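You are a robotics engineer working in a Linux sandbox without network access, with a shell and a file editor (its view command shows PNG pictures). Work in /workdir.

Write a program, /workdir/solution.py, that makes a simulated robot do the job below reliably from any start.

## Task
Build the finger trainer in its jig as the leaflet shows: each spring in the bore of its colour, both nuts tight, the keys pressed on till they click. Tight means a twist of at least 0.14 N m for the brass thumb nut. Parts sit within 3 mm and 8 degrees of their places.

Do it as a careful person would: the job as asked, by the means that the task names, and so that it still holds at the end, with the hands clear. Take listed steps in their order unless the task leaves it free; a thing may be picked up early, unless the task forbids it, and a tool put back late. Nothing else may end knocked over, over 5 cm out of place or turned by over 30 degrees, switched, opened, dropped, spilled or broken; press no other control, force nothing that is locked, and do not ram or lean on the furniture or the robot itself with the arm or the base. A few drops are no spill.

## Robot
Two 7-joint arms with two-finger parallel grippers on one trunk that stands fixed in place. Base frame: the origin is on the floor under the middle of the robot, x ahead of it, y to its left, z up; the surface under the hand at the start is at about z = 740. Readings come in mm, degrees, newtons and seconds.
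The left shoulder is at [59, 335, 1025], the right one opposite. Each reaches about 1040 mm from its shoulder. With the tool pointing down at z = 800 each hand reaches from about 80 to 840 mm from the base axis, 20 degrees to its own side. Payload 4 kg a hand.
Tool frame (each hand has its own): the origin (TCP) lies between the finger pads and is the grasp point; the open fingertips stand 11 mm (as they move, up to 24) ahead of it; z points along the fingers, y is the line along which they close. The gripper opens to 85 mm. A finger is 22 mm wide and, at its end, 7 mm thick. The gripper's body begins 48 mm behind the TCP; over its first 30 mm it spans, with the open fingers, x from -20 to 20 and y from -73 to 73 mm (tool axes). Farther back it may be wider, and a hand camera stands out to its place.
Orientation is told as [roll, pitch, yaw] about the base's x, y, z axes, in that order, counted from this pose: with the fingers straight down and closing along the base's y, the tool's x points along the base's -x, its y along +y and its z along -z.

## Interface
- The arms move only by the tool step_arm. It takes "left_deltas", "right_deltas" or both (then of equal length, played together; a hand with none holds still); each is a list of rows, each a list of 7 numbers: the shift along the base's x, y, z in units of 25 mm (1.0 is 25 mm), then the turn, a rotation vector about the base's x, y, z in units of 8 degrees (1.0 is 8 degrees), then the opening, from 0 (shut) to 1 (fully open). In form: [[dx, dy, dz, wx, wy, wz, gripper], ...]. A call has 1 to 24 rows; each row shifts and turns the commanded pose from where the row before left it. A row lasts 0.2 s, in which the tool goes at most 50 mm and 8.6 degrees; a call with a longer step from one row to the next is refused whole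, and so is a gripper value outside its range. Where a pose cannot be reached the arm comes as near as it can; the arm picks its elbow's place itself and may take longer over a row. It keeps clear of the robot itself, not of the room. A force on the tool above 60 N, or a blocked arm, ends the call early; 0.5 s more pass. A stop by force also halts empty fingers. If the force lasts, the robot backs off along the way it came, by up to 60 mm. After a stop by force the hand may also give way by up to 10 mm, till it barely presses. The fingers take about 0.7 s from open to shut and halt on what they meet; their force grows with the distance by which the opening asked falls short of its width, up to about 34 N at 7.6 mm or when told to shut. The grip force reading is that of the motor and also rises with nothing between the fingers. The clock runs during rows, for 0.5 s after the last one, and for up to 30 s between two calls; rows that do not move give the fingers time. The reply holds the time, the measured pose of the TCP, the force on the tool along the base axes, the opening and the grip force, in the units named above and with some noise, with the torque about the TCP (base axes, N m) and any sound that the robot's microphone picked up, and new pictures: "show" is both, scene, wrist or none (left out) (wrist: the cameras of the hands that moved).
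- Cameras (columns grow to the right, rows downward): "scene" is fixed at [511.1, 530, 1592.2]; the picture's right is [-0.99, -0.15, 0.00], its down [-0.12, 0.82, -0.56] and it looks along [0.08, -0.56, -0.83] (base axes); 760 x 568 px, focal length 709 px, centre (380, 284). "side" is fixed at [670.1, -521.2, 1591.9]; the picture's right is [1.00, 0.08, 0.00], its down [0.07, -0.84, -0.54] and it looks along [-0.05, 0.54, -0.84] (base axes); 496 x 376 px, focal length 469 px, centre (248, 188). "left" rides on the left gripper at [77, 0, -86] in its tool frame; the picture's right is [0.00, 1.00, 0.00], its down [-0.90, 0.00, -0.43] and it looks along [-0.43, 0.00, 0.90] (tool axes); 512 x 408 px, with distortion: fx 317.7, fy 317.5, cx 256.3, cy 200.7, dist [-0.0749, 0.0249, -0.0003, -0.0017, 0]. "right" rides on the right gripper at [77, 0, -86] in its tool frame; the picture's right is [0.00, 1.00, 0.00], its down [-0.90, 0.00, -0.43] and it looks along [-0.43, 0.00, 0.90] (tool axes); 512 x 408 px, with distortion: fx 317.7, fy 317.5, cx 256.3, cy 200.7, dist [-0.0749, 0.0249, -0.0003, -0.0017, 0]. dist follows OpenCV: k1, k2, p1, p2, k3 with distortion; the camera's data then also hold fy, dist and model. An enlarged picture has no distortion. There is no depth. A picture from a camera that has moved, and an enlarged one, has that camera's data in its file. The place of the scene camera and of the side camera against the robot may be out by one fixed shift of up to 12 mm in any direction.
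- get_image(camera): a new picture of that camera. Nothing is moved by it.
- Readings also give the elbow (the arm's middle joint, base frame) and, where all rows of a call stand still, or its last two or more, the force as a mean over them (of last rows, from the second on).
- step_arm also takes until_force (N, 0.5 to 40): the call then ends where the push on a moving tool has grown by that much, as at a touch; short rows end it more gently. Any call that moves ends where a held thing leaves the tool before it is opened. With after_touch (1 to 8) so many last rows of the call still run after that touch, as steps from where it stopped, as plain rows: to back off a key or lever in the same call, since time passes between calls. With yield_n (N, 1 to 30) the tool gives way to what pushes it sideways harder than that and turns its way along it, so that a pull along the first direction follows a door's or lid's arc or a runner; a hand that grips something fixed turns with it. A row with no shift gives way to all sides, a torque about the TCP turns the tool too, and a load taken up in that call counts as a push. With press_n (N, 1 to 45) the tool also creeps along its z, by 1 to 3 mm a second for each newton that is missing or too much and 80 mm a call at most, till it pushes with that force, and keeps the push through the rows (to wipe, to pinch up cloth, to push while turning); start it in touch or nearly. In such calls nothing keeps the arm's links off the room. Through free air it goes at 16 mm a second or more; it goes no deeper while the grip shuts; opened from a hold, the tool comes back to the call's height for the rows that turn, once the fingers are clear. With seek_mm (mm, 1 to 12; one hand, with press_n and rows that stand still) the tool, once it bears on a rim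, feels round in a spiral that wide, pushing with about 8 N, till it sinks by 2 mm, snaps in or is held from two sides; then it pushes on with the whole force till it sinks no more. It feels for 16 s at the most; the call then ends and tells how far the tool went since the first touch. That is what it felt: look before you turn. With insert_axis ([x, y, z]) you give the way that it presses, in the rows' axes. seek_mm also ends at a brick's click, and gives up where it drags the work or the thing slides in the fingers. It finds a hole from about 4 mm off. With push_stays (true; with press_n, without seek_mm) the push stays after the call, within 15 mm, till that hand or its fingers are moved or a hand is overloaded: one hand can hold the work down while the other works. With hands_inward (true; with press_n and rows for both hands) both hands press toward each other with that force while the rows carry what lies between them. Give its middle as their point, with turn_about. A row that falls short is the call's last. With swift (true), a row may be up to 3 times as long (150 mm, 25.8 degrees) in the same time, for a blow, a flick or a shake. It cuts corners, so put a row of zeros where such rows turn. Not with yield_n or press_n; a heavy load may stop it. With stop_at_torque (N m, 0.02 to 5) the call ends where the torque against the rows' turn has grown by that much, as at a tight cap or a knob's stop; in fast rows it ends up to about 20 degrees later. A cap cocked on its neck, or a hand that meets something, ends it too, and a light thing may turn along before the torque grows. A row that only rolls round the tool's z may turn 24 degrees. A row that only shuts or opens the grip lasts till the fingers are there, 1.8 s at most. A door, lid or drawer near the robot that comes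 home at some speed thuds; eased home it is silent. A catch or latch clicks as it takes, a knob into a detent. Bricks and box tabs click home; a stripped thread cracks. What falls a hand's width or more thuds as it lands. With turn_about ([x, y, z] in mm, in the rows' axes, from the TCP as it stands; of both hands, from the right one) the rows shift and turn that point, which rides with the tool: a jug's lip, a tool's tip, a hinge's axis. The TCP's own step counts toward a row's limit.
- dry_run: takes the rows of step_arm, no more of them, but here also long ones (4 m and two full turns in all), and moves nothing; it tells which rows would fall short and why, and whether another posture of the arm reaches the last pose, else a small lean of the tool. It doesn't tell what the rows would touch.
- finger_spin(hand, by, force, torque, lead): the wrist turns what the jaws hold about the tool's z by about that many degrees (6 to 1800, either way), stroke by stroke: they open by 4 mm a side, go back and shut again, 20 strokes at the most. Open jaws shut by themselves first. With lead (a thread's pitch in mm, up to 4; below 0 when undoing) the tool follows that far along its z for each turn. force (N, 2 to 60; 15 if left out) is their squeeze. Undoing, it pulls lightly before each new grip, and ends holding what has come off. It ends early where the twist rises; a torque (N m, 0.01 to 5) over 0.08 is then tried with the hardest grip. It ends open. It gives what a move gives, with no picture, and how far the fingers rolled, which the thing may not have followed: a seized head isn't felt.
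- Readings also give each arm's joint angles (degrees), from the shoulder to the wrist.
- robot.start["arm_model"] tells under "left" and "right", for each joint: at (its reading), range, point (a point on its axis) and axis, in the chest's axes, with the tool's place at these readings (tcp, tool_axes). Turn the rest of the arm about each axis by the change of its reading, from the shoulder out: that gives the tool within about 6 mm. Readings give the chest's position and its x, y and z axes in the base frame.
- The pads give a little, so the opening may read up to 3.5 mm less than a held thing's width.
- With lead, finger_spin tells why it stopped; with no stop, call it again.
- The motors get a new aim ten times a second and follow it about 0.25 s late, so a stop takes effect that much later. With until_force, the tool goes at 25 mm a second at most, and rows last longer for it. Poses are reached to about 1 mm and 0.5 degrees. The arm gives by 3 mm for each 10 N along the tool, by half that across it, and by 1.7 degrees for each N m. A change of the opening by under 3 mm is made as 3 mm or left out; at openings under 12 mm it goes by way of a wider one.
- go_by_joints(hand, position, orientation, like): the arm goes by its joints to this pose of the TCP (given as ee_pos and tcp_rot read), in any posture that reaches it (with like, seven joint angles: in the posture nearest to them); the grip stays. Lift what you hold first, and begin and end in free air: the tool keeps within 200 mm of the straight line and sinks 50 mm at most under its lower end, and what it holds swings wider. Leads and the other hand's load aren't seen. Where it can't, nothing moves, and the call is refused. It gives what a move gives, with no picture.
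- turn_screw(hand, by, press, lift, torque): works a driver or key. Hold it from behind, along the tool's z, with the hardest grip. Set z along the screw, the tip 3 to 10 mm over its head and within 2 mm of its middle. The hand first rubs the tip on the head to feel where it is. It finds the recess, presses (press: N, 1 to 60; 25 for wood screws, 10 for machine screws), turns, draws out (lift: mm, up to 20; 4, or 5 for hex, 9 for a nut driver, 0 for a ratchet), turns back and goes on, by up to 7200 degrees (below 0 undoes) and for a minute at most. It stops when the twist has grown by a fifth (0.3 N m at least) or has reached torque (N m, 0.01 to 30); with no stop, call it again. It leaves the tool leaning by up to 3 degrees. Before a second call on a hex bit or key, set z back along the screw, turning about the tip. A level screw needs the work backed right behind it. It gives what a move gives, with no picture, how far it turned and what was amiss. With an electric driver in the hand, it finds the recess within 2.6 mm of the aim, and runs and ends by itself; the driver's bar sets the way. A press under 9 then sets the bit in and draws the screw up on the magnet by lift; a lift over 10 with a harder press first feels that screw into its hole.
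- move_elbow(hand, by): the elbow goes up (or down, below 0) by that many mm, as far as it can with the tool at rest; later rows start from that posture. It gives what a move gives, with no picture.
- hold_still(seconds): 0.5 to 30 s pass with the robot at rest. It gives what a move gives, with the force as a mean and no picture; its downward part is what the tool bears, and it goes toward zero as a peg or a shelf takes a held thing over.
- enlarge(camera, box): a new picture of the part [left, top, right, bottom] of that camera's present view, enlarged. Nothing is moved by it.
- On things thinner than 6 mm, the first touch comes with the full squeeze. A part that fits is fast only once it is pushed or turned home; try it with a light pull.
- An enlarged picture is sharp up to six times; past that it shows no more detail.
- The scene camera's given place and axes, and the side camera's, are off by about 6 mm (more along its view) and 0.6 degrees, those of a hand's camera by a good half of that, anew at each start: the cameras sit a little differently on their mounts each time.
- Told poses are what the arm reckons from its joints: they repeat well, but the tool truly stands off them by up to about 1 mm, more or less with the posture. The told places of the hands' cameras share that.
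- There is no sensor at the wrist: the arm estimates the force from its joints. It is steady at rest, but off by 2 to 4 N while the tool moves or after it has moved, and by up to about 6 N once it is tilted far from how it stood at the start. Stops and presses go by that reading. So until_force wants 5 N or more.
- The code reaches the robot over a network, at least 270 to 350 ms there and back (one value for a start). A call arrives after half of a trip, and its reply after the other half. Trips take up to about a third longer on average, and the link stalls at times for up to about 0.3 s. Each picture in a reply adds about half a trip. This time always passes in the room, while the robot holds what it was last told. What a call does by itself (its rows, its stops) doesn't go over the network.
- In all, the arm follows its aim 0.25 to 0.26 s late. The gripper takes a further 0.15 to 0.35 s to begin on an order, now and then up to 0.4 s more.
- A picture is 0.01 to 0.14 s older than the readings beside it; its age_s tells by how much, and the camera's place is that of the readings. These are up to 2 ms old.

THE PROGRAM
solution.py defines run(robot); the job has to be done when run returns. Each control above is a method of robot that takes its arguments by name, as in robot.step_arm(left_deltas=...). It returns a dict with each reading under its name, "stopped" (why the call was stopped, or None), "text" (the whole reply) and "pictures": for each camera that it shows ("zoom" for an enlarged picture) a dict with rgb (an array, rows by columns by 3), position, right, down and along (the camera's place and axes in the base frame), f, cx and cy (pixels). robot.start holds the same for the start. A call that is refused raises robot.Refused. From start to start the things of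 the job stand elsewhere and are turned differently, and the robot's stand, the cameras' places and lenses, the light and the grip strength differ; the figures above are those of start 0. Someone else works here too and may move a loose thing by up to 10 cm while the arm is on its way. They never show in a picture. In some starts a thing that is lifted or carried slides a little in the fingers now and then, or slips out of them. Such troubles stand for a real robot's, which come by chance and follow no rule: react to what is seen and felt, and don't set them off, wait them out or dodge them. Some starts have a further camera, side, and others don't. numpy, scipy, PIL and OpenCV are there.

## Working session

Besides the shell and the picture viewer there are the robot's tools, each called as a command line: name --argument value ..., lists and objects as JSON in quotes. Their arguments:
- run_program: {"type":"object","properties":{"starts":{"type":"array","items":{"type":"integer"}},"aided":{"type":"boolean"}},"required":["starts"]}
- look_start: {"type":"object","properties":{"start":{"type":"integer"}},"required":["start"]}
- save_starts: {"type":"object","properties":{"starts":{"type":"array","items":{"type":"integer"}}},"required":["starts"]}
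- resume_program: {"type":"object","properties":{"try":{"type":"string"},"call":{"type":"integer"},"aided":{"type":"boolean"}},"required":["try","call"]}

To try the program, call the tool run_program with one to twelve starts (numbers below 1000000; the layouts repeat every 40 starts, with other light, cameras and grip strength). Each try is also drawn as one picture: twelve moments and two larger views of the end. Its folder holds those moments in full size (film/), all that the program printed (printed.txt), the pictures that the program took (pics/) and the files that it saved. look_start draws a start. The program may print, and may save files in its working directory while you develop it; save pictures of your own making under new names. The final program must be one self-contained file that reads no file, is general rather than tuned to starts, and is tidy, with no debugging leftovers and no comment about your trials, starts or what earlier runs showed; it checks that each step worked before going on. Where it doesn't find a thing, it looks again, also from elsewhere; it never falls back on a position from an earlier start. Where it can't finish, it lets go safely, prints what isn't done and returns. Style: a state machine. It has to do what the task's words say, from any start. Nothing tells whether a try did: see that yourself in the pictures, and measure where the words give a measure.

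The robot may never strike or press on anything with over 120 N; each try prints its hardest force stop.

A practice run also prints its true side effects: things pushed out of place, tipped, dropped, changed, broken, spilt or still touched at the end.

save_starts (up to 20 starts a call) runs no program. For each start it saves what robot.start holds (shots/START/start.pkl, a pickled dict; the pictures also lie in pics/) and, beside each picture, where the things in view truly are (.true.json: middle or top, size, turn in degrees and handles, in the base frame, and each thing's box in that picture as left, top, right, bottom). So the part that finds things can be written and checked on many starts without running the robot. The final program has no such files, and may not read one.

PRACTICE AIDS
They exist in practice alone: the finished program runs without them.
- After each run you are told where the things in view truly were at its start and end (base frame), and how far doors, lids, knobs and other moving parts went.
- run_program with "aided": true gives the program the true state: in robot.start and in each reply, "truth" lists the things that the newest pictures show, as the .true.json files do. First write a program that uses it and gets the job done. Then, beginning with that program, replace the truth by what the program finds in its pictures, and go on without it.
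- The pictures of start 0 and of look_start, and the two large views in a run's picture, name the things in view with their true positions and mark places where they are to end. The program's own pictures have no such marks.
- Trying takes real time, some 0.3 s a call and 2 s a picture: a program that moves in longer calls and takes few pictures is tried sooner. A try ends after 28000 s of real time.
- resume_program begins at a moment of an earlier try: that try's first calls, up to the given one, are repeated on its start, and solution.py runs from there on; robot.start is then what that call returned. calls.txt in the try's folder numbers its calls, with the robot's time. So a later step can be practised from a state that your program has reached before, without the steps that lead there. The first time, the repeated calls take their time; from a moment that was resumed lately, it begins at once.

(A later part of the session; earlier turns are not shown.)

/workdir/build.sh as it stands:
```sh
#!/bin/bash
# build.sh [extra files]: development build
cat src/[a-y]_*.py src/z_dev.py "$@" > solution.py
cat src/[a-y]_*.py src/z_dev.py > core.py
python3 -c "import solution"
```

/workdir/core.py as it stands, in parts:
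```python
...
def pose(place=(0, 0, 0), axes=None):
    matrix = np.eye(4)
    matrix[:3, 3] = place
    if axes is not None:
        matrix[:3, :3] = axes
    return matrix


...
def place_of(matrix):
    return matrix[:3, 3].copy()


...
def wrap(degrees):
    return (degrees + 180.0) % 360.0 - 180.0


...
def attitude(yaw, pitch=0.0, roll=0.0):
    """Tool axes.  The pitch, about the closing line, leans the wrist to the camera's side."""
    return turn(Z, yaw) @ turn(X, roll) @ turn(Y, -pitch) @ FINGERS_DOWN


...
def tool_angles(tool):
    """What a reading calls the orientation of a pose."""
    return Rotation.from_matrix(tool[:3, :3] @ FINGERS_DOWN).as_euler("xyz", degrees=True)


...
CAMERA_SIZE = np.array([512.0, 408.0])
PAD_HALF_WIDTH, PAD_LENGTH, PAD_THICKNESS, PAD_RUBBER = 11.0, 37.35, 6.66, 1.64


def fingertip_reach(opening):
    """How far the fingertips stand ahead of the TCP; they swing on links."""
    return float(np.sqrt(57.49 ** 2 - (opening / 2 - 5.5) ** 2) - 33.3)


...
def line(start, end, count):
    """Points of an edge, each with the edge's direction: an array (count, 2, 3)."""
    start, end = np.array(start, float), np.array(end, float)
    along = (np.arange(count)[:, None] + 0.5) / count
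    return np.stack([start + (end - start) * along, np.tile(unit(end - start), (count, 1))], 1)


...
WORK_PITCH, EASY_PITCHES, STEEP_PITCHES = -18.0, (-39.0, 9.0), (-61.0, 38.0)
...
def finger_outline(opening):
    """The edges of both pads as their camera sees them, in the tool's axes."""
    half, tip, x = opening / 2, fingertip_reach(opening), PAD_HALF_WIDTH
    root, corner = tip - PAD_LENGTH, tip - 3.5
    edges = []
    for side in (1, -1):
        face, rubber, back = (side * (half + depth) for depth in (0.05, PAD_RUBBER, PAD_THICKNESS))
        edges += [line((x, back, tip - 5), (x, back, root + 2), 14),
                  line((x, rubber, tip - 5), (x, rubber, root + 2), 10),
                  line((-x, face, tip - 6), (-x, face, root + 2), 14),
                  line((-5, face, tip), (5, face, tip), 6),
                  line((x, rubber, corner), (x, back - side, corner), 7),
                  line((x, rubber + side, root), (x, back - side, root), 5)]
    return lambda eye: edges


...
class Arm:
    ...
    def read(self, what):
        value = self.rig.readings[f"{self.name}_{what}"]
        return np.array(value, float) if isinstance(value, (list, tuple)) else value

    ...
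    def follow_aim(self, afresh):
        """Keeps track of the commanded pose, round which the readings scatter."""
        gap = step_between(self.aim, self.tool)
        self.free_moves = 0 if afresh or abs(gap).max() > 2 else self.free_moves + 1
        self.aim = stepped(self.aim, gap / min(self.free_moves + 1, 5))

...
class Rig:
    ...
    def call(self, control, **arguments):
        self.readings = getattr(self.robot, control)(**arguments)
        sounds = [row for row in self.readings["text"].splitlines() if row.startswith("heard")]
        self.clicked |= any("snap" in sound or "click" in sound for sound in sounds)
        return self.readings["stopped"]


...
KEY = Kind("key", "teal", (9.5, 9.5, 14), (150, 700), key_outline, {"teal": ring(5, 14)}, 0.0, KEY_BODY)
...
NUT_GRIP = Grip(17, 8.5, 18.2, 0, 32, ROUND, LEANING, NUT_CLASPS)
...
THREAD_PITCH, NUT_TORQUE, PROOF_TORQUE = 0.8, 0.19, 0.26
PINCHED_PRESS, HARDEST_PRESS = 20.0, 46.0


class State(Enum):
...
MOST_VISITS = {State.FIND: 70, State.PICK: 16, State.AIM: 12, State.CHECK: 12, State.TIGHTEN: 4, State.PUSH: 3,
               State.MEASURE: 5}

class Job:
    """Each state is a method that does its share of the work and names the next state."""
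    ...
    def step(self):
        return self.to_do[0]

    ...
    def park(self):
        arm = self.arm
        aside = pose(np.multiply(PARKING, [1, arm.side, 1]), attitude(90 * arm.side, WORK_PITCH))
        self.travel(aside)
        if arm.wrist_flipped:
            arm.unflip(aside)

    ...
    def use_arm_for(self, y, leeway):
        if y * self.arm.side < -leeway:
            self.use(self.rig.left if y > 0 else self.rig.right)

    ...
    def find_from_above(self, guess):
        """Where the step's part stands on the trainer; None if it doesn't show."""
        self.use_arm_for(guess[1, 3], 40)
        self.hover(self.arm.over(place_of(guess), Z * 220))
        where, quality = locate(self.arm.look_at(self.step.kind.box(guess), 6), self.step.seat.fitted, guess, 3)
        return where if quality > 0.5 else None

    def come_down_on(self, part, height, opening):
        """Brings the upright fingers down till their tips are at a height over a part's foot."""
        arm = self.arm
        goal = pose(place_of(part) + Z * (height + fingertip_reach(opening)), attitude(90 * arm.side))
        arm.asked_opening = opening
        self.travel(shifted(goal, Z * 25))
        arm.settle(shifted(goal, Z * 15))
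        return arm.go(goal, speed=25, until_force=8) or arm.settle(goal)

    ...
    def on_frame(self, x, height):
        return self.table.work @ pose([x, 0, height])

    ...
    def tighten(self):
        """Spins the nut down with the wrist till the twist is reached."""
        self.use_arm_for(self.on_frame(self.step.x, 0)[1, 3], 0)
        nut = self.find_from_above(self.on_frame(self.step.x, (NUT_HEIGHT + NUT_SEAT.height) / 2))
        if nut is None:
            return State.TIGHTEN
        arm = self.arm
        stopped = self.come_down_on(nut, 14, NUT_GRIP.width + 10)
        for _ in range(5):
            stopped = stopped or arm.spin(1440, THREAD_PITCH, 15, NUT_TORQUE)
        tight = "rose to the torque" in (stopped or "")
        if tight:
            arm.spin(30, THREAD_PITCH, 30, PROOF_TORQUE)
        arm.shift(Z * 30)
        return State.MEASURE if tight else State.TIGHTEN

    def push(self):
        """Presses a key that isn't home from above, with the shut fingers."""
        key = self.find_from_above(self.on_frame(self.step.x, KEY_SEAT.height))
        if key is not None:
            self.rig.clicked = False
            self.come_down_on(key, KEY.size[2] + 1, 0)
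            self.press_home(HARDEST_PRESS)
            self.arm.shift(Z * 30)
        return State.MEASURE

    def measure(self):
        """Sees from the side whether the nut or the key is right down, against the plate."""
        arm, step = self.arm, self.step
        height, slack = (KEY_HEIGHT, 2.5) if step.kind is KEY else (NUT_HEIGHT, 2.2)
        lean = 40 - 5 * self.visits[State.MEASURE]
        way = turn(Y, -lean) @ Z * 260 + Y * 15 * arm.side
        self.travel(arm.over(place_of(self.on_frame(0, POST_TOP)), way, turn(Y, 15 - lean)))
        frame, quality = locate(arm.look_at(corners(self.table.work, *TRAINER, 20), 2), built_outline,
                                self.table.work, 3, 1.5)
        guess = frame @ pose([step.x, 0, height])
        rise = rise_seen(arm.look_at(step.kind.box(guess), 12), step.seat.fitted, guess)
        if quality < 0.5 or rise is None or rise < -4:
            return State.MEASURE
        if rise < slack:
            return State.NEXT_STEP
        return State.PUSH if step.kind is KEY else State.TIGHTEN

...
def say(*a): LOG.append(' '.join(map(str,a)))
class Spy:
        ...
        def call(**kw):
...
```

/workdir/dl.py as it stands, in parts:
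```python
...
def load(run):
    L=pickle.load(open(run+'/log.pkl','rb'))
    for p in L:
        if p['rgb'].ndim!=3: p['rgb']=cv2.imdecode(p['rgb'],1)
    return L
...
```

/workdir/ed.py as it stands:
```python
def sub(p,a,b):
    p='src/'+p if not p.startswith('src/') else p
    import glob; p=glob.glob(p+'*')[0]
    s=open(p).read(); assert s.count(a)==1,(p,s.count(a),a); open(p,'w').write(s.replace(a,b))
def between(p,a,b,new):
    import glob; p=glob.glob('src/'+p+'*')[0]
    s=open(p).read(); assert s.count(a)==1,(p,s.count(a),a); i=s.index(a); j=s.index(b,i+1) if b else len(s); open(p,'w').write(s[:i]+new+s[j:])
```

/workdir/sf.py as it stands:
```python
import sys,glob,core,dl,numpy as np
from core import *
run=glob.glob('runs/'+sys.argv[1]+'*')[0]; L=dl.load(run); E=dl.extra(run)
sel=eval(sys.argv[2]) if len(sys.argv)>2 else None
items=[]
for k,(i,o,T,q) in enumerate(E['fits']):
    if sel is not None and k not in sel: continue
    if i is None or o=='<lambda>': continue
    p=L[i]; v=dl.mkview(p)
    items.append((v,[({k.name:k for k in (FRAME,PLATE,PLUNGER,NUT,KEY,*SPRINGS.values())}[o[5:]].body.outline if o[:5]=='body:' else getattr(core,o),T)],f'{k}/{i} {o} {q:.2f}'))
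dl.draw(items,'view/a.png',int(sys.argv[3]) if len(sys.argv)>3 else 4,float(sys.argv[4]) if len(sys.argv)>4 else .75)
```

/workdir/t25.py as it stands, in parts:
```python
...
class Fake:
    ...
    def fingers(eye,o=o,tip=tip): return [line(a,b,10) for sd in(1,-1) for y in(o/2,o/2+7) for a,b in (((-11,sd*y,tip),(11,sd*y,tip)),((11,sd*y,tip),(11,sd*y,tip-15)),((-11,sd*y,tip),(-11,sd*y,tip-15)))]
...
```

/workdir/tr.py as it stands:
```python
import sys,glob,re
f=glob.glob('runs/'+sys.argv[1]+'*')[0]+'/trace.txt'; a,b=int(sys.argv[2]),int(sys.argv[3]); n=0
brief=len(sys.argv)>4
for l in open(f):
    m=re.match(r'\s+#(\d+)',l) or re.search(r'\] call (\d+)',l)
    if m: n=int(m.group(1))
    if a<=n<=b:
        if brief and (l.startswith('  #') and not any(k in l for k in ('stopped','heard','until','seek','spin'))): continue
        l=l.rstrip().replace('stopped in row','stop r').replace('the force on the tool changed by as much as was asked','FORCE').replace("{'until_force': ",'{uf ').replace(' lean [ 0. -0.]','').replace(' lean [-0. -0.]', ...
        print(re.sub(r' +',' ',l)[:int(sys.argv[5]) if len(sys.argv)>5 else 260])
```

```bash
cd /workdir && python3 - <<'E'
from ed import *
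sub('b_',"PAD_HALF_WIDTH, PAD_LENGTH, PAD_THICKNESS, PAD_RUBBER = 11.0, 37.35, 6.66, 1.64\n",
 "PAD_HALF_WIDTH, PAD_LENGTH, PAD_THICKNESS, PAD_RUBBER = 11.0, 37.35, 6.66, 1.64\nTIP_HALF_WIDTH = 5.0\n")
sub('c_',"line((-5, face, tip), (5, face, tip), 6)","line((-TIP_HALF_WIDTH, face, tip), (TIP_HALF_WIDTH, face, tip), 6)")
between('g_',"    def come_down_on(","        arm.asked_opening = opening",'''    def come_down_to(self, tips, opening):
        """Brings the fingers down till their tips have this pose."""
        arm, goal = self.arm, tips @ pose(-Z * fingertip_reach(opening))
''')
sub('g_',"self.come_down_on(nut, 14, NUT_GRIP.width + 10)","self.come_down_to(pose(place_of(nut) + Z * 14, attitude(90 * arm.side)), NUT_GRIP.width + 10)")
sub('g_',"""            self.come_down_on(key, KEY.size[2] + 1, 0)
""","""            top = pose(place_of(key) + Z * (KEY.size[2] + 1), attitude(90 * self.arm.side, WORK_PITCH))
            self.come_down_to(top @ pose(X * TIP_HALF_WIDTH), 0)
""")
sub('g_','"""Presses a key that isn\'t home from above, with the shut fingers."""','"""Presses a key that isn\'t home in its middle, with the lower edge of the shut fingers."""')
E
cat > x_flip.py <<'E'
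PINCHED_PRESS=3
def tweak(job,state):
    spy=job.rig.robot; nx=Job.next_step; done=[]
    def nx2(job):
        r=nx(job)
        if not done:
            done.append(1); job.park(); arm=job.arm; j=arm.read('joint angles'); g=arm.aim
            like=j.copy(); like[4]=wrap(j[4]+180); like[5]=-j[5]; like[6]=wrap(j[6]+180)
            job.rig.call('go_by_joints',hand=arm.name,position=place_of(g).tolist(),orientation=tool_angles(g).tolist(),like=like.tolist()); arm.follow_aim(True)
            say('FLIPPED',j,arm.read('joint angles'),arm.wrist_flipped); spy.notes.append(f'flip{arm.wrist_flipped}')
        say('JOINTS',job.arm.read('joint angles'))
        return r
    Job.next_step=nx2
E
./build.sh state.py x_flip.py; python3 -c "
import pickle; s=pickle.load(open('shots/0/start.pkl','rb')); print(s['arm_model']['right']['range'])"
```

```text
[[-175.0, 175.0], [-126.0, 126.0], [-175.0, 175.0], [2.0, 145.0], [-175.0, 175.0], [-117.0, 117.0], [-175.0, 175.0]]
```

resume_program --try "028_start109" --call 316 --aided true

```text
start 109: the program ran to its end; ended at 946 s after 72 calls; force stops 0; side effects: none; picture: runs/031_start109/film.png
truly, at the start (base frame, mm): black trainer frame middle [781.0, 116.0, 775.0], turned -85.0 degrees; silver guide plate middle [816.0, -85.0, 755.0], turned -93.0 degrees; yellow spring middle [681.0, 224.0, 776.0], turned -99.0 degrees; white plunger middle [644.0, 332.0, 765.0], turned -99.0 degrees; red spring middle [697.0, 323.0, 776.0], turned -99.0 degrees; white plunger middle [636.0, 283.0, 765.0], turned -99.0 degrees; green spring middle [673.0, 175.0, 776.0], turned -99.0 degrees; white plunger middle [628.0, 233.0, 765.0], turned -99.0 degrees; blue spring middle [689.0, 274.0, 776.0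], turned -99.0 degrees; white plunger middle [620.0, 184.0, 765.0], turned -99.0 degrees; teal finger key middle [734.0, -151.0, 747.0], turned -79.0 degrees; teal finger key middle [540.0, -155.0, 747.0], turned -82.0 degrees; teal finger key middle [600.0, -78.0, 747.0], turned -76.0 degrees; teal finger key middle [621.0, -137.0, 747.0], turned -121.0 degrees; brass thumb nut middle [623.0, -254.0, 752.0], turned -110.0 degrees; brass thumb nut middle [618.0, -332.0, 752.0], turned -91.0 degrees
truly, at the end (base frame, mm): black trainer frame middle [700.0, 1.0, 785.0], turned -90.0 degrees; silver guide plate middle [700.0, 1.0, 806.0], turned -90.0 degrees; white plunger middle [701.0, -10.0, 807.0], turned -101.0 degrees; white plunger middle [700.0, -32.0, 807.0], turned -101.0 degrees; teal finger key middle [700.0, 11.0, 831.0], turned -80.0 degrees; teal finger key middle [540.0, -155.0, 747.0], turned -82.0 degrees; teal finger key middle [700.0, 34.0, 827.0], turned -76.0 degrees; teal finger key middle [621.0, -137.0, 747.0], turned -121.0 degrees; brass thumb nut middle [700.0, 67.0, 821.0], turned -129.0 degrees; brass thumb nut middle [700.0, -65.0, 821.0], turned -109.0 degrees; spring rack middle [658.0, 254.0, 754.0], turned -99.0 degrees
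Stopped: too many tries to measure. Not done: press on the key over the red spring; press on the key over the green spring; press on the key over the blue spring
15:MEASURE>PUSH@332 15:MEASURE>MEASURE@356 15:MEASURE>MEASURE@359 15:MEASURE>MEASURE@362 15:MEASURE>PUSH@365 | sim 946s real 204s calls 388
```

```bash
cd /workdir && python3 tr.py 031_start109 328 388 | cut -c1-200; python3 sf.py 031_start109 "range(4,18)" 5 0.6
```

```text
 #328 869.0 r 5x [-0.1 -8.6 51.2] -> [700.3, -4.9, 901.7] [0, 17.7, -89.9] F[-0.5, -2.2, -0.7] w28.9
CHECK [press on the key over the red spring] call 328 t=869
 fit2 pic2 key [701.08 10.07 820.21] yaw -89.9 q0.70 marks 1.00
 TRUTH [([700, 11, 833], -79, 2), ([540, -155, 747], -82, 0), ([701, 33, 827], -77, 1), ([621, -137, 747], -121, 0)]
MEASURE [press on the key over the red spring] call 329 t=869
 #330 872.4 r 5x [-112.5 -53.2 13.7] -> [588.7, -57.2, 915.9] [20.7, 16.9, -83.4] F[-1.6, -1.4, -0.1] w28.9
 fit3 pic3 built [701.19 -0.61 749.83] yaw -90.7 q0.97
 fit4 pic4 key [701.32 10.62 826.05] yaw -90.7 q0.84
 TRUTH [([700, 11, 833], -79, 2), ([540, -155, 747], -82, 0), ([701, 33, 827], -77, 1), ([621, -137, 747], -121, 0)]
PUSH [press on the key over the red spring] call 332 t=872
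 #333 876.5 r 5x [112.2 25.6 22.8] -> [700.9, -32.7, 939] [0, 17.9, -90.1] F[0.4, 0, 0.1] w28.9
 fit5 pic5 key [700.99 10.22 825.29] yaw -89.9 q0.97
 #335 878.9 r 4x [ 0.5 40.2 -49.1] -> [701.7, 7.9, 890.1] [0, 17.9, -90.1] F[-0.4, -0.3, 1] w0.0
 #336 880.2 r 2x [ -0.2 -0. -10.1] -> [700.9, 8.1, 880.1] [0, 17.9, -90.1] F[0.5, 0, 0.3] w0.0
 #337 882.6 r 4x [ 0. -0. -15.1] {uf 8} -> [701.6, 7.3, 864.9] [0, 17.9, -90.1] F[1, -2.8, 1.9] w0.0
 #338 883.9 r 2x [-0.1 0.1 -0.1] -> [701.4, 7.3, 864.5] [0, 17.9, -90.1] F[1, -3.1, 2.3] w0.0
 #339 884.9 r 1x [-0.2 0.4 0. ] -> [700.7, 7.8, 864.5] [0, 17.9, -90.1] F[0.9, -3.3, 2.3] w0.0
 #340 886.1 r 1x [0.2 0.1 0. ] -> [700.7, 7.9, 864.5] [0, 17.9, -90.1] F[0.9, -3.4, 2.1] w0.0
 #341 887.4 r 2x [ 0. 0. -4.] -> [701.6, 7.5, 863] [0.1, 17.9, -90.1] F[-0.4, -4, 4.4] w0.0
 #342 888.6 r 2x [-0.7 0.3 -4. ] -> [701.3, 7.3, 862.3] [0.3, 17.9, -90.1] F[-0.1, -3.8, 8.3] w0.0
 #343 889.9 r 2x [-0.5 0.4 -4. ] -> [701.8, 6.8, 861.4] [0.3, 18.1, -89.8] F[-0.7, -4.1, 12.2] w0.0
 #344 891.1 r 2x [-0.8 0.7 -4. ] -> [702.1, 7.6, 861.4] [0.6, 18, -89.8] F[-0.9, -6.2, 16.9] w0.0
 #345 892.4 r 2x [-1.1 0.2 -4. ] -> [702, 7.5, 861.3] [0.8, 18.2, -89.7] F[-0.8, -6.1, 21] w0.0
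 #346 893.6 r 2x [-1.1 0.2 -4. ] -> [701.7, 7.5, 861.2] [1.1, 18.3, -89.7] F[-0.8, -6.7, 25.4] w0.0
 #347 894.9 r 2x [-1. 0.2 -4. ] -> [701.7, 7.5, 861.1] [1.3, 18.3, -89.7] F[-1.1, -7.6, 28.3] w0.0
 #348 896.1 r 2x [-1. 0.2 -4. ] -> [701.9, 7.6, 861] [1.5, 18.4, -89.7] F[-1.6, -8.5, 32.4] w0.0
 #349 897.4 r 2x [-1.2 0.1 -4. ] -> [701.9, 7.6, 860.9] [1.7, 18.4, -89.7] F[-1.8, -9.2, 36.6] w0.0
 #350 898.6 r 2x [-1.3 0.1 -4. ] -> [701.8, 7.3, 860.9] [2, 18.6, -89.6] F[-1.6, -9, 40.6] w0.0
 #351 900.4 r 2x [-1.3 0.2 -4. ] -> [701.9, 6.3, 861.7] [2.2, 18.6, -89.6] F[-0.8, -2.6, 4.1] w0.0 stop r 2 (right hand): the arm was blocked stops so far: 1
 #352 901.4 r 1x [-1.2 1.6 0.1] -> [701.6, 7.7, 861.8] [0.1, 17.7, -89.9] F[-0.1, -3.2, 3.5] w0.0 stops so far: 1
 #353 902.9 r 3x [ 0. 0. 30.] -> [701, 9.1, 890.5] [0.1, 17.8, -89.9] F[-0.2, -0.5, -0.9] w0.0 stops so far: 1
MEASURE [press on the key over the red spring] call 353 t=903
 #354 904.9 r 5x [-103.3 -66.3 33.4] -> [597.4, -57.7, 923.7] [15.6, 17.5, -85.5] F[-0.1, -0.5, -1.2] w0.0 stops so far: 1
 fit6 pic6 built [701.19 0.03 749.78] yaw -90.6 q0.97
 fit7 pic7 key [701.3 10.69 824.32] yaw -90.6 q0.41
 TRUTH [([700, 11, 831], -79, 17), ([540, -155, 747], -82, 0), ([701, 34, 827], -76, 1), ([621, -137, 747], -121, 0)]
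MEASURE [press on the key over the red spring] call 356 t=905
 #357 907.3 r 2x [11.1 -0.1 8.7] -> [609, -57.7, 932.3] [10.6, 17.9, -86.5] F[0.7, -0.6, -0.2] w0.0 stops so far: 1
 fit8 pic8 built [700.87 -0.1 749.72] yaw -90.6 q0.76
 fit9 pic9 key [700.99 11.02 824.47] yaw -90.6 q0.48
 TRUTH [([700, 11, 831], -79, 17), ([540, -155, 747], -82, 0), ([701, 34, 827], -76, 1), ([621, -137, 747], -121, 0)]
MEASURE [press on the key over the red spring] call 359 t=907
 #360 909.7 r 2x [11.7 -0.1 7.7] -> [620, -57.3, 939.6] [5.5, 18.2, -88.5] F[1.7, -0.3, -1.5] w0.0 stops so far: 1
 fit10 pic10 built [700.94 0.1 749.7 ] yaw -90.5 q0.68
 fit11 pic11 key [701.03 11.27 824.15] yaw -90.5 q0.50
 TRUTH [([700, 11, 831], -79, 17), ([540, -155, 747], -82, 0), ([701, 34, 827], -76, 1), ([621, -137, 747], -121, 0)]
MEASURE [press on the key over the red spring] call 362 t=910
 #363 912.1 r 2x [12.5 -0.1 6.6] -> [633.5, -57.5, 946.5] [-0.2, 17.8, -90.3] F[0.9, -0.9, -1] w0.0 stops so far: 1
 fit12 pic12 built [700.79 -0.03 749.75] yaw -90.5 q0.64
 fit13 pic13 key [700.87 9.13 822.96] yaw -90.5 q0.55
 TRUTH [([700, 11, 831], -79, 17), ([540, -155, 747], -82, 0), ([701, 34, 827], -76, 1), ([621, -137, 747], -121, 0)]
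PUSH [press on the key over the red spring] call 365 t=912
 #366 915.1 r 4x [67.2 25.9 -8.5] -> [700.3, -32, 938.4] [-0.2, 17.8, -90.3] F[1.7, -0.6, 0.6] w0.0 stops so far: 1
 fit14 pic14 key [701.02 8.65 825.18] yaw -89.9 q0.72
 #368 917.5 r 4x [ 1.2 38. -48.7] -> [701.3, 5.9, 889.5] [0.1, 17.9, -89.8] F[-0.9, -1.3, -1.4] w0.0 stops so far: 1
 #369 918.7 r 2x [ 0. 0. -9.9] -> [701.4, 6.2, 879.9] [0.1, 18, -89.8] F[-0.3, -0.6, 0.6] w0.0 stops so far: 1
 #370 920.5 r 4x [ 0. -0. -15.] {uf 8} -> [701.4, 6.3, 864.4] [0, 18, -89.8] F[0.2, -0.4, -0.5] w0.0 stops so far: 1
 #371 921.8 r 2x [ 0. -0.1 0.1] -> [701.4, 6.5, 864.7] [0.1, 18, -89.8] F[0.3, -0.4, -0.5] w0.0 stops so far: 1
 #372 922.8 r 1x [-0. -0.4 0. ] -> [700.9, 5.2, 864.6] [0, 18, -89.8] F[0.8, -0.9, -0.7] w0.0 stops so far: 1
 #373 923.8 r 1x [0.4 0.5 0.1] -> [701.3, 6.6, 864.7] [0.1, 18, -89.8] F[0.6, -1.2, -1.3] w0.0 stops so far: 1
 #374 924.9 r 1x [ 0.1 -0.4 0. ] -> [701.3, 6.5, 864.6] [0.1, 18, -89.8] F[0.7, -1.2, -1.2] w0.0 stops so far: 1
 #375 926.2 r 2x [ 0. 0. -4.] -> [702.1, 5.7, 861.7] [0.1, 18, -89.8] F[0.8, -1.1, 2] w0.0 stops so far: 1
 #376 927.4 r 2x [-0.6 0.6 -4. ] -> [702, 5.7, 861.4] [0.3, 18, -89.8] F[0.8, -2, 7.2] w0.0 stops so far: 1
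 #377 928.7 r 2x [-0.5 0.6 -4. ] -> [702.3, 6.2, 861.3] [0.5, 18.1, -89.8] F[0.5, -3.6, 11.1] w0.0 stops so far: 1
 #378 930.0 r 2x [-0.8 0.2 -4. ] -> [702.4, 6.2, 861.2] [0.7, 18.2, -89.7] F[0.3, -4.1, 14.4] w0.0 stops so far: 1
 #379 931.2 r 2x [-0.9 0.2 -4. ] -> [702.2, 6.2, 861.2] [0.9, 18.2, -89.7] F[0.5, -4.7, 18.5] w0.0 stops so far: 1
 #380 932.6 r 2x [-0.9 0.2 -4. ] -> [702.4, 6.2, 861] [0.9, 18.4, -89.9] F[0.7, -5.3, 22.7] w0.0 stops so far: 1
 #381 933.8 r 2x [-1. 0.1 -4. ] -> [702.6, 6.3, 860.9] [1.2, 18.5, -89.9] F[0.4, -6.2, 26.7] w0.0 stops so far: 1
 #382 935.1 r 2x [-1.2 0. -4. ] -> [702.5, 6.1, 860.8] [1.4, 18.7, -89.9] F[0.4, -6.3, 30.3] w0.0 stops so far: 1
 #383 936.3 r 2x [-1.2 0.1 -4. ] -> [702.3, 6.1, 860.7] [1.7, 18.7, -89.9] F[0.5, -6.8, 34.8] w0.0 stops so far: 1
 #384 937.6 r 2x [-1.2 0.1 -4. ] -> [702.6, 6.3, 860.5] [1.9, 18.8, -89.8] F[0.2, -7.6, 39] w0.0 stops so far: 1
 #385 939.3 r 2x [-1.4 -0.1 -4. ] -> [703, 5.2, 861.4] [2.2, 18.9, -89.8] F[0, -1.3, 2.9] w0.0 stop r 2 (right hand): the arm was blocked stops so far: 2
 #386 940.4 r 1x [-1.7 1.3 0.1] -> [701.3, 6.5, 861.2] [0.1, 18, -90.1] F[1, -3.4, 3.5] w0.0 stops so far: 2
 #387 942.6 r 3x [ 0. 0. 30.] -> [701.9, 7.2, 891.4] [0.1, 18.1, -90] F[-0.7, -0.3, -0.1] w0.0 stops so far: 2
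GIVE_UP [press on the key over the red spring] call 387 t=943
FINISH [press on the key over the red spring] call 387 t=943
 #388 946.2 r 14x [-221.1 -346.8 58.9] -> [480.5, -339.9, 949.5] [0.1, 18.1, -90.1] F[0.1, -0.4, -0.9] w0.0 stops so far: 2
```

View /workdir/view/a.png

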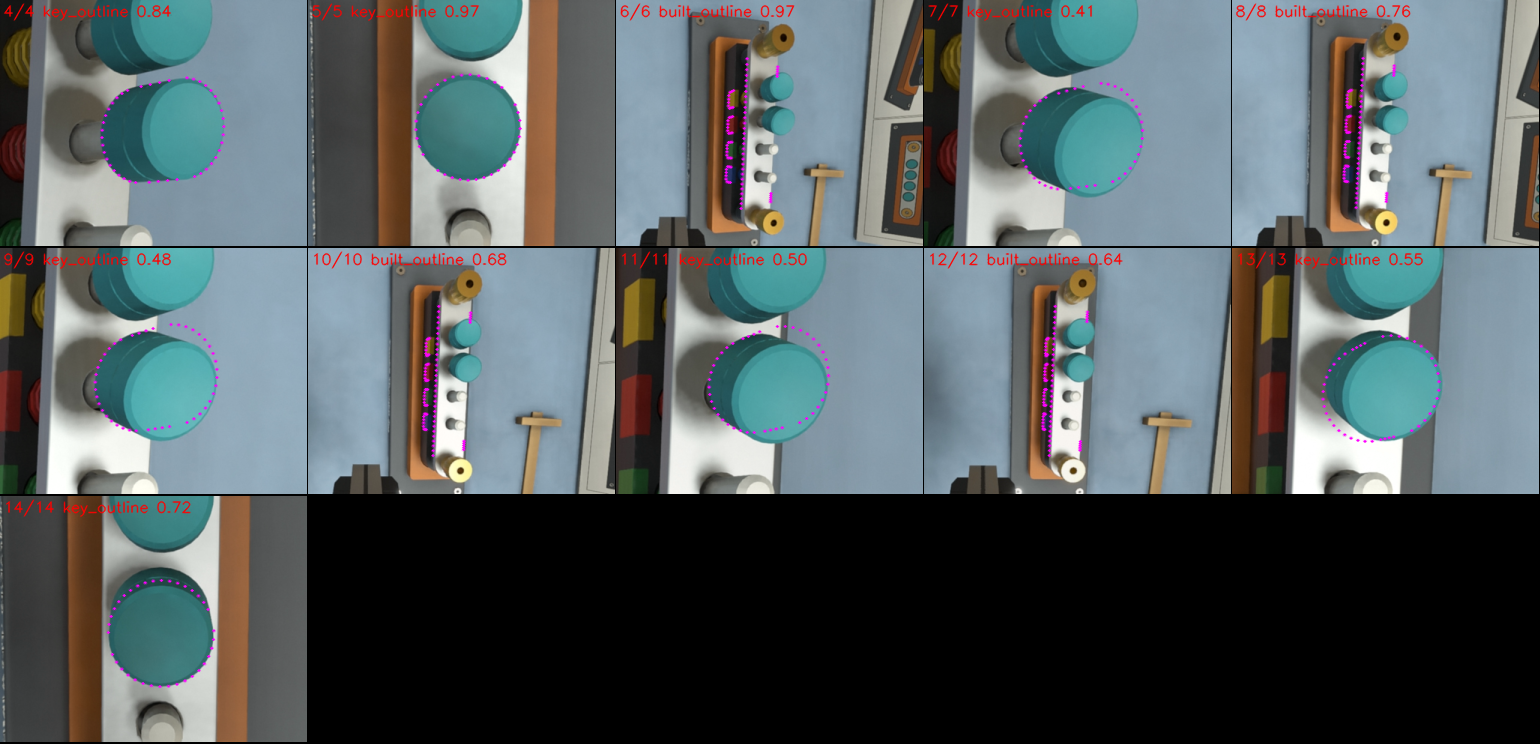

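```bash
cd /workdir && python3 - <<'E'
from ed import *
sub('b_',"TIP_HALF_WIDTH = 5.0\n","")
sub('c_',"line((-TIP_HALF_WIDTH, face, tip), (TIP_HALF_WIDTH, face, tip), 6)","line((-5, face, tip), (5, face, tip), 6)")
between('g_',"    def come_down_to(","        arm.asked_opening = opening",'''    def come_down_on(self, part, height, opening, pitch=0.0):
        """Brings the fingers down till their tips are at a height over a part's foot."""
        arm = self.arm
        goal = pose(place_of(part) + Z * height, attitude(90 * arm.side, pitch)) @ pose(-Z * fingertip_reach(opening))
''')
sub('g_',"self.come_down_to(pose(place_of(nut) + Z * 14, attitude(90 * arm.side)), NUT_GRIP.width + 10)","self.come_down_on(nut, 14, NUT_GRIP.width + 10)")
sub('g_',"""            top = pose(place_of(key) + Z * (KEY.size[2] + 1), attitude(90 * self.arm.side, WORK_PITCH))
            self.come_down_to(top @ pose(X * TIP_HALF_WIDTH), 0)
""","""            self.come_down_on(key, KEY.size[2] + 1, 0, PUSH_PITCH)
""")
sub('g_','"""Presses a key that isn\'t home in its middle, with the lower edge of the shut fingers."""','"""Presses a key that isn\'t home from above, with the flat end of the shut fingers."""')
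sub('g_',"PINCHED_PRESS, HARDEST_PRESS = 20.0, 46.0\n","PINCHED_PRESS, HARDEST_PRESS = 20.0, 46.0\nPUSH_PITCH = -3.0               # just enough for the reach; more would cock the key\n")
sub('g_',"        self.use_arm_for(guess[1, 3], 40)\n","        self.use_arm_for(guess[1, 3], 0)\n")
sub('g_',"        self.use_arm_for(self.on_frame(self.step.x, 0)[1, 3], 0)\n","")
sub('g_',"""        if quality < 0.5 or rise is None or rise < -4:
            return State.MEASURE
        if rise < slack:
            return State.NEXT_STEP
""","""        seen = quality > 0.5 and rise is not None and rise > -4
        if seen and rise < slack:
            return State.NEXT_STEP
        if not seen and self.visits[State.MEASURE] % 2:
            return State.MEASURE
""")
sub('g_',"State.MEASURE: 5}","State.MEASURE: 6}")
E
./build.sh state.py x_flip.py
```

```text
(no output)
```

resume_program --try "028_start109" --call 316 --aided true

```text
start 109: the program ran to its end; ended at 1031 s after 108 calls; force stops 0; side effects: none; picture: runs/032_start109/film.png
truly, at the start (base frame, mm): black trainer frame middle [781.0, 116.0, 775.0], turned -85.0 degrees; silver guide plate middle [816.0, -85.0, 755.0], turned -93.0 degrees; yellow spring middle [681.0, 224.0, 776.0], turned -99.0 degrees; white plunger middle [644.0, 332.0, 765.0], turned -99.0 degrees; red spring middle [697.0, 323.0, 776.0], turned -99.0 degrees; white plunger middle [636.0, 283.0, 765.0], turned -99.0 degrees; green spring middle [673.0, 175.0, 776.0], turned -99.0 degrees; white plunger middle [628.0, 233.0, 765.0], turned -99.0 degrees; blue spring middle [689.0, 274.0, 776.0], turned -99.0 degrees; white plunger middle [620.0, 184.0, 765.0], turned -99.0 degrees; teal finger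 key middle [734.0, -151.0, 747.0], turned -79.0 degrees; teal finger key middle [540.0, -155.0, 747.0], turned -82.0 degrees; teal finger key middle [600.0, -78.0, 747.0], turned -76.0 degrees; teal finger key middle [621.0, -137.0, 747.0], turned -121.0 degrees; brass thumb nut middle [623.0, -254.0, 752.0], turned -110.0 degrees; brass thumb nut middle [618.0, -332.0, 752.0], turned -91.0 degrees
truly, at the end (base frame, mm): black trainer frame middle [701.0, 0.0, 785.0], turned -90.0 degrees; silver guide plate middle [701.0, 1.0, 806.0], turned -90.0 degrees; green spring middle [701.0, -11.0, 778.0], turned -100.0 degrees; white plunger middle [701.0, -11.0, 807.0], turned -100.0 degrees; blue spring middle [701.0, -33.0, 778.0], turned -101.0 degrees; white plunger middle [701.0, -32.0, 807.0], turned -101.0 degrees; teal finger key middle [701.0, 11.0, 827.0], turned -79.0 degrees; teal finger key middle [701.0, -33.0, 827.0], turned -82.0 degrees; teal finger key middle [701.0, 33.0, 827.0], turned -76.0 degrees; teal finger key middle [700.0, -11.0, 828.0], turned -121.0 degrees; brass thumb nut middle [701.0, 66.0, 821.0], turned -129.0 degrees; brass thumb nut middle [700.0, -66.0, 821.0], turned -109.0 degrees; spring rack middle [658.0, 254.0, 754.0], turned -99.0 degrees
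The finger trainer is built.
15:MEASURE>PUSH@332 flipTrue 17:MEASURE>PUSH@404 | sim 1031s real 304s calls 424
```

```bash
cd /workdir && python3 tr.py 032_start109 332 424 | grep -v "fit\|hold ch" | cut -c1-190
```

```text
PUSH [press on the key over the red spring] call 332 t=872
 #333 876.3 r 10x [-107.4 -281.9 34.3] -> [480.8, -339.3, 950.2] [0, 18.1, -90.1] F[0.5, -0.2, 0.9] w28.9
 #334 879.7 l 12x [ 219.7 -284.2 -8.9] -> [699.2, 56.9, 940.5] [0.1, 18, 90.1] F[0.3, 1.7, -0.8] w27.4
 #336 882.1 l 4x [ -3.6 -42.3 -52.1] -> [695.8, 14.7, 888.6] [-0.1, 3.1, 90] F[0.9, 2.3, -0.6] w0.0
 #337 883.3 l 2x [ 2.1 -1.1 -10.1] -> [697.7, 13.9, 878.9] [-0.1, 3.1, 90] F[0.5, 1.6, -0.9] w0.0
 #338 884.4 l 1x [ 1.2 -1. -0.4] -> [698.9, 12.4, 877.9] [0, 3.1, 90] F[0.1, 1.4, -0.6] w0.0
 #339 885.4 l 1x [0.4 0.1 0.3] -> [699, 12.4, 878] [-0.1, 3.1, 90] F[0.1, 1.7, -0.8] w0.0
 #340 886.5 l 1x [0.3 0.1 0.2] -> [699, 12.4, 877.9] [-0.1, 3.1, 90] F[0, 1.8, -0.8] w0.0
 #341 888.1 l 4x [ 0.1 -0.1 -15. ] {uf 8} -> [700, 13.1, 863.6] [-0.1, 3.1, 90] F[-0.2, 1, -1.2] w0.0
 #342 889.4 l 2x [-0.1 -0.1 -0.1] -> [699.8, 13.1, 863.7] [-0.1, 3.1, 90] F[-0.2, 0.9, -1.4] w0.0
 #343 890.4 l 1x [-0.2 -0.4 -0.3] -> [699.8, 13.1, 863.7] [-0.1, 3.1, 90] F[-0.2, 0.9, -1.4] w0.0
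 #344 891.5 l 1x [-0.2 -0.4 -0.3] -> [699.7, 12.2, 863.3] [-0.1, 3.1, 90] F[0.2, 1.2, 0.1] w0.0
 #345 892.5 l 1x [-0.2 0.2 0. ] -> [699.6, 12.2, 863.3] [-0.1, 3.1, 90] F[0.3, 1.2, 0.5] w0.0
 #346 893.8 l 2x [ 0. 0. -4.] -> [699.4, 12.3, 862.6] [-0.3, 3.2, 90] F[0.2, 1.6, 3.6] w0.0
 #347 895.0 l 2x [ 0.1 -0. -4. ] -> [699.8, 12.1, 861.4] [-0.4, 3.2, 90] F[-0.1, 1.4, 6.6] w0.0
 #348 896.3 l 2x [-0.2 0.1 -4. ] -> [700, 12.1, 857.2] [-0.4, 3.3, 90.1] F[-0.4, 1.5, 7.1] w0.0 heard: snap
 #349 897.3 l 1x [ 0. 0. -2.] -> [700.2, 12, 857] [-0.5, 3.3, 90.1] F[-0.5, 1.6, 8.5] w0.0
 #350 898.6 l 2x [ 0.5 -0.1 7.9] -> [699.7, 12.1, 857.3] [-0.1, 3.1, 90] F[-0.7, 1.3, 1.8] w0.0
 #351 900.0 l 3x [ 0. 0. 30.] -> [699.3, 12.6, 886.2] [0, 3.1, 90] F[1.4, 1.4, -2.1] w0.0
MEASURE [press on the key over the red spring] call 351 t=900
 #352 902.4 l 6x [-103.7 48.5 39.5] -> [595.4, 60.8, 926.3] [-15.5, 17, 85.5] F[0.3, 0, -0.5] w0.0
 TRUTH [([700, 11, 827], -79, 4), ([540, -155, 747], -82, 0), ([701, 33, 827], -77, 1), ([621, -137, 747], -121, 0)]
NEXT_STEP [press on the key over the red spring] call 354 t=902
 #355 906.3 l 10x [-116.7 280.2 22.7] -> [478.2, 340, 949.3] [0, 18, 90.1] F[0.7, -0.2, -1.1] w0.0
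 #356 917.1 l go_by_joints {'position': [479.8235059112414, 339.8101358905657, 950.0357113151671], 'orientation': [0, 17.999999999971223, 90.01999999985591], 'like': [-40, 28.1, -37.4, 98.2,
FLIPPED [-40. 28.1 -37.4 98.2 -1.4 60.6 96.4] [-33.4 25.8 -27.1 98.4 172.5 -60.9 -78. ] True
JOINTS [-33.4 25.8 -27.1 98.4 172.5 -60.9 -78. ]
FIND [press on the key over the green spring] call 356 t=917
 #357 918.4 l 2x [-0.6 1.4 -1.2] -> [479.1, 341.4, 948.6] [0.5, 17.9, 89.9] F[-0.5, -0.9, 0.1] w0.0
 #358 929.6 l go_by_joints {'position': [480, 340, 950], 'orientation': [-6.3611093629270335e-15, 17.999999999982, 89.99999999991], 'like': [-13.2, 28.2, -41.9, 89, 19.6, 70.4, 148]} -> [479
 #359 932.6 r 7x [140.3 125.2 -26.1] -> [621.3, -214.9, 923.9] [0, 18, -90.1] F[-0.2, -1.2, 0.5] w28.9
 plan [ 621.37 -137.58 740.68] yaw -90.0 tilt 0 rest None w 18.8 32 crowd 0.0 right [-90. -18. 0.] flip 0 stretch 571 cpu 0.1
PICK [press on the key over the green spring] call 361 t=933
 #362 936.0 r 7x [ 0.8 70.5 -123.4] -> [621.5, -144, 800.7] [0, 18.1, -90] F[1, -0.7, 0.6] w31.5
 #364 939.2 r 8x [ -0.1 -0.2 -31.8] {uf 8} -> [621.4, -143.9, 769.3] [-0.1, 18, -90] F[0.4, -0.9, -0.3] w31.5
 #365 940.8 r 1x [0. 0. 0.] -> [621.6, -144, 769.8] [0, 18.1, -90] F[0.5, -0.9, -0.2] w18.6
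 #366 942.2 r 3x [ 0. 0. 32.] -> [621.7, -144.7, 802] [0, 18.1, -90.1] F[-0.4, -0.6, -1.4] w18.6
 TRUTH [([700, 11, 827], -79, 4), ([540, -155, 747], -82, 0), ([701, 33, 827], -77, 1), ([621, -138, 779], -121, 0)]
AIM [press on the key over the green spring] call 366 t=942
 #367 943.5 r 2x [2.7 4.1 0. ] -> [624.2, -140.3, 801.7] [0, 18, -90] F[-1.4, -0.8, -1.3] w18.6
 #368 946.5 r 10x [ 76.1 114.3 105.4] -> [700.2, -25.7, 906.4] [0, 18.1, -90.1] F[-0.6, -0.2, -0.5] w18.6
 TRUTH [([700, 11, 827], -79, 4), ([540, -155, 747], -82, 0), ([701, 33, 827], -77, 1), ([699, -19, 884], -121, 0)]
INSERT [press on the key over the green spring] call 370 t=946
 #371 949.0 r 2x [ 1.1 7.9 -35.1] -> [701.9, -17.6, 870.9] [0, 18, -90] F[0.4, -1.8, 0.3] w18.6
 #372 950.3 r 2x [ -0.1 -0.1 -11.9] -> [701.2, -17.8, 859.5] [0, 18.1, -90] F[0.2, -1.1, 1.2] w18.6
 #373 951.7 r 3x [ 0. 0. -7.5] {uf 7} -> [702.1, -17.5, 855.9] [0.1, 18.2, -90] F[-0.4, -1, 4.5] w18.6
 #374 963.2 r 2x [0. 0. 0.] {'press_n': 6, 'seek_mm': 3} -> [704.7, -16.2, 851.3] [-0.1, 17.6, -90] F[-1, -1.4, 0.6] w18.6 stop r 2 (right hand): it sank and bears again, or is held from two
 #375 964.5 r 2x [-3.2 -1.8 -0. ] -> [702, -17.8, 851.5] [0.1, 18.2, -90] F[0.3, -0.4, -0.3] w18.6
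 held at [-0.3 0.62 72.99]
 TRUTH [([701, 11, 827], -79, 3), ([540, -155, 747], -82, 0), ([701, 33, 827], -76, 1), ([701, -11, 829], -121, 0)]
PRESS [press on the key over the green spring] call 375 t=964
 #376 965.5 r 1x [0.3 0.1 0.1] -> [702, -17.6, 851.4] [0.1, 18.1, -90] F[0.3, -0.4, 0.2] w18.6
 held at [-0.45 0.62 72.88]
RELEASE [press on the key over the green spring] call 376 t=966
 #377 967.0 r 1x [0. 0. 0.] -> [702, -17.7, 851.4] [0.1, 18.1, -90] F[0.2, -0.3, 0] w28.9
 #378 968.8 r 5x [-0.5 -8.3 55.1] -> [701.4, -25.4, 906.4] [0.1, 18.1, -90] F[-0.1, -0.6, -1.1] w28.9
CHECK [press on the key over the green spring] call 378 t=969
 TRUTH [([701, 11, 827], -79, 3), ([540, -155, 747], -82, 0), ([701, 33, 827], -76, 1), ([700, -11, 828], -121, 3)]
MEASURE [press on the key over the green spring] call 379 t=969
 #380 972.2 r 5x [-114. -32.4 8.9] -> [588.6, -57.7, 915.4] [21.1, 17.1, -83.6] F[-1.9, -1.3, -0.3] w28.9
 TRUTH [([701, 11, 827], -79, 3), ([540, -155, 747], -82, 0), ([701, 33, 827], -76, 1), ([700, -11, 828], -121, 3)]
NEXT_STEP [press on the key over the green spring] call 382 t=972
JOINTS [ 1.5 35. -31.9 96.7 19.8 27.7 53.2]
FIND [press on the key over the blue spring] call 382 t=972
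 #383 976.4 r 7x [ -47.7 -175.3 8.6] -> [540.5, -233.2, 923.4] [0.2, 18, -89.8] F[-1.2, -0.5, -0.9] w28.9
 plan [ 540.36 -155.96 740.66] yaw -90.0 tilt 0 rest None w 18.8 32 crowd 0.0 right [-90. -18. 0.] flip 0 stretch 489 cpu 0.1
PICK [press on the key over the blue spring] call 385 t=976
 #386 979.8 r 7x [ 0.3 70.7 -123.3] -> [540, -162.4, 800.3] [-0.1, 18.1, -89.9] F[0.2, 0.1, 0.2] w31.5
 #388 982.9 r 8x [ 0.2 -0. -31.8] {uf 8} -> [540.5, -162.2, 768.4] [0, 18.1, -89.9] F[0.7, -1, 1.5] w31.5
 #389 984.5 r 1x [0. 0. 0.] -> [540.5, -162.3, 768.8] [0, 18.1, -89.9] F[0.6, -1.3, 1.7] w18.6
 #390 986.0 r 3x [ 0. 0. 32.] -> [540.2, -162.4, 801.1] [0, 18.1, -90] F[0.2, -1.3, -0.1] w18.6
 TRUTH [([701, 11, 827], -79, 3), ([540, -156, 779], -82, 0), ([701, 33, 827], -76, 1), ([700, -11, 828], -121, 3)]
AIM [press on the key over the blue spring] call 390 t=986
 #391 987.7 r 4x [77.3 55.4 0. ] -> [618.5, -107.6, 800.6] [-0.1, 18, -90] F[-0.7, -0.4, 0] w18.6
 #392 990.2 r 8x [ 82.7 59.5 105. ] -> [700.5, -47.9, 905.6] [0, 18.1, -90] F[-0.6, -0.7, -0.6] w18.6
 TRUTH [([701, 11, 827], -79, 3), ([700, -41, 884], -82, 0), ([701, 33, 827], -76, 1), ([700, -11, 828], -121, 3)]
INSERT [press on the key over the blue spring] call 394 t=990
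 #395 992.7 r 2x [ 1.5 8.5 -34.7] -> [701.7, -39.1, 870.5] [0, 18.1, -89.9] F[0.8, 0, -0.9] w18.6
 #396 994.0 r 2x [ 0.1 -0. -11.9] -> [702, -39.6, 858.6] [0, 18.1, -90] F[-0.3, 0.7, -0.7] w18.6
 #397 995.4 r 3x [ 0. 0. -7.1] {uf 7} -> [702.8, -39, 854.7] [0.1, 18.2, -89.9] F[-0.3, -0.5, 3.8] w18.6
 held at [-0.45 0.77 76.73]
 TRUTH [([701, 11, 827], -79, 3), ([702, -32, 833], -82, 0), ([701, 33, 827], -76, 1), ([700, -11, 828], -121, 3)]
PRESS [press on the key over the blue spring] call 397 t=995
 #398 996.5 r 1x [0. 0. 0.] -> [702.8, -39, 854.7] [0.1, 18.2, -89.9] F[-0.3, -0.6, 3.8] w18.6
 held at [-0.45 0.77 76.73]
RELEASE [press on the key over the blue spring] call 398 t=996
 #399 997.9 r 1x [0. 0. 0.] -> [702.6, -39.7, 851.6] [-0.1, 17.7, -90] F[-0.5, -0.7, 0.4] w28.9
 #400 999.8 r 5x [-0.5 -7.6 54.4] -> [701.7, -46.7, 906.4] [0.2, 17.8, -89.5] F[0.7, -0.3, -1] w28.9
CHECK [press on the key over the blue spring] call 400 t=1000
 TRUTH [([701, 11, 827], -79, 3), ([701, -33, 833], -82, 1), ([701, 33, 827], -76, 1), ([700, -11, 828], -121, 3)]
MEASURE [press on the key over the blue spring] call 401 t=1000
 #402 1002.5 r 5x [-114. -11.2 9.5] -> [587.3, -58.5, 915.8] [21, 17.2, -83.7] F[0.3, -2.3, -0.6] w28.9
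 TRUTH [([701, 11, 827], -79, 3), ([701, -33, 833], -82, 1), ([701, 33, 827], -76, 1), ([700, -11, 828], -121, 3)]
PUSH [press on the key over the blue spring] call 404 t=1002
 #405 1005.7 r 5x [112.9 -17.9 23.1] -> [700.6, -75.8, 938.8] [0.1, 17.8, -89.6] F[0.7, -0.9, -0.1] w28.9
 #407 1008.3 r 4x [ 1.1 41.8 -49.4] -> [701.5, -33.6, 889.8] [0, 3.1, -90] F[-2, -1.4, 0.6] w0.0
 #408 1009.6 r 2x [ 0. -0.1 -10.1] -> [701.7, -34.1, 879.3] [0, 3.1, -90] F[-1.1, -0.4, 0.4] w0.0
 #409 1011.0 r 3x [ 0. -0. -15.] {uf 8} -> [701.9, -34.6, 864.1] [0, 3.1, -90] F[-1.3, -2.2, -0.1] w0.0
 #410 1012.2 r 2x [-0. 0.1 0.1] -> [702.1, -34.7, 864.4] [0, 3.1, -90] F[-1.4, -2.2, -0.2] w0.0
 #411 1013.3 r 1x [-0.3 0.3 -0. ] -> [702, -34.7, 864.3] [0, 3.1, -90] F[-1.5, -2.3, -0.3] w0.0
 #412 1014.3 r 1x [-0.2 0.3 0.1] -> [701, -33.3, 864.4] [0, 3.1, -90] F[-1.7, -1.7, -0.7] w0.0
 #413 1015.4 r 1x [ 0.5 -0.7 -0. ] -> [702.1, -34.7, 864.8] [0, 3.1, -90] F[-1.2, -1.4, -1.2] w0.0
 #414 1016.6 r 2x [ 0. 0. -4.] -> [702.2, -34.4, 863.6] [0.1, 3.1, -90] F[-1.5, -2, 1.7] w0.0
 #415 1017.9 r 2x [-0.1 -0.2 -4. ] -> [702.3, -34.7, 862.3] [0.3, 3.2, -90] F[-1.2, -2, 5] w0.0
 #416 1019.1 r 2x [-0.2 -0. -4. ] -> [702.7, -34.6, 859.1] [0.3, 3.3, -90] F[-1.4, -3.1, 7.3] w0.0
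 #417 1020.3 r 2x [-0.5 -0.1 -4. ] -> [702.3, -34.6, 857.3] [0.5, 3.3, -90] F[-0.7, -3.1, 8.8] w0.0 heard: snap
 #418 1021.4 r 1x [ 0. 0. -2.] -> [702.8, -34.8, 857.1] [0.5, 3.4, -90] F[-1.3, -3.2, 10.5] w0.0
 #419 1022.6 r 2x [ 1. 0.2 10.6] -> [702, -34.7, 857.5] [0, 3.1, -90] F[-0.9, -2, -0.1] w0.0
 #420 1024.1 r 3x [ 0. 0. 30.] -> [701.9, -34.9, 886.6] [0, 3.1, -90] F[-1.9, -1.2, -1.2] w0.0
MEASURE [press on the key over the blue spring] call 420 t=1024
 #421 1026.4 r 6x [-104.2 -23.2 38. ] -> [597.8, -58.5, 926.2] [15.7, 17.2, -85.1] F[0.3, -0.6, 0.3] w0.0
 TRUTH [([701, 11, 827], -79, 3), ([701, -33, 827], -82, 3), ([701, 33, 827], -76, 1), ([700, -11, 828], -121, 3)]
NEXT_STEP [press on the key over the blue spring] call 423 t=1026
JOINTS [ 4.3 35.9 -26.7 88.5 7.7 37.9 63.6]
FINISH [] call 423 t=1026
 #424 1030.6 r 11x [-117.8 -281.6 24.9] -> [479.7, -340.4, 950.6] [0, 18, -90.2] F[0.8, 0.1, -0.4] w0.0
```

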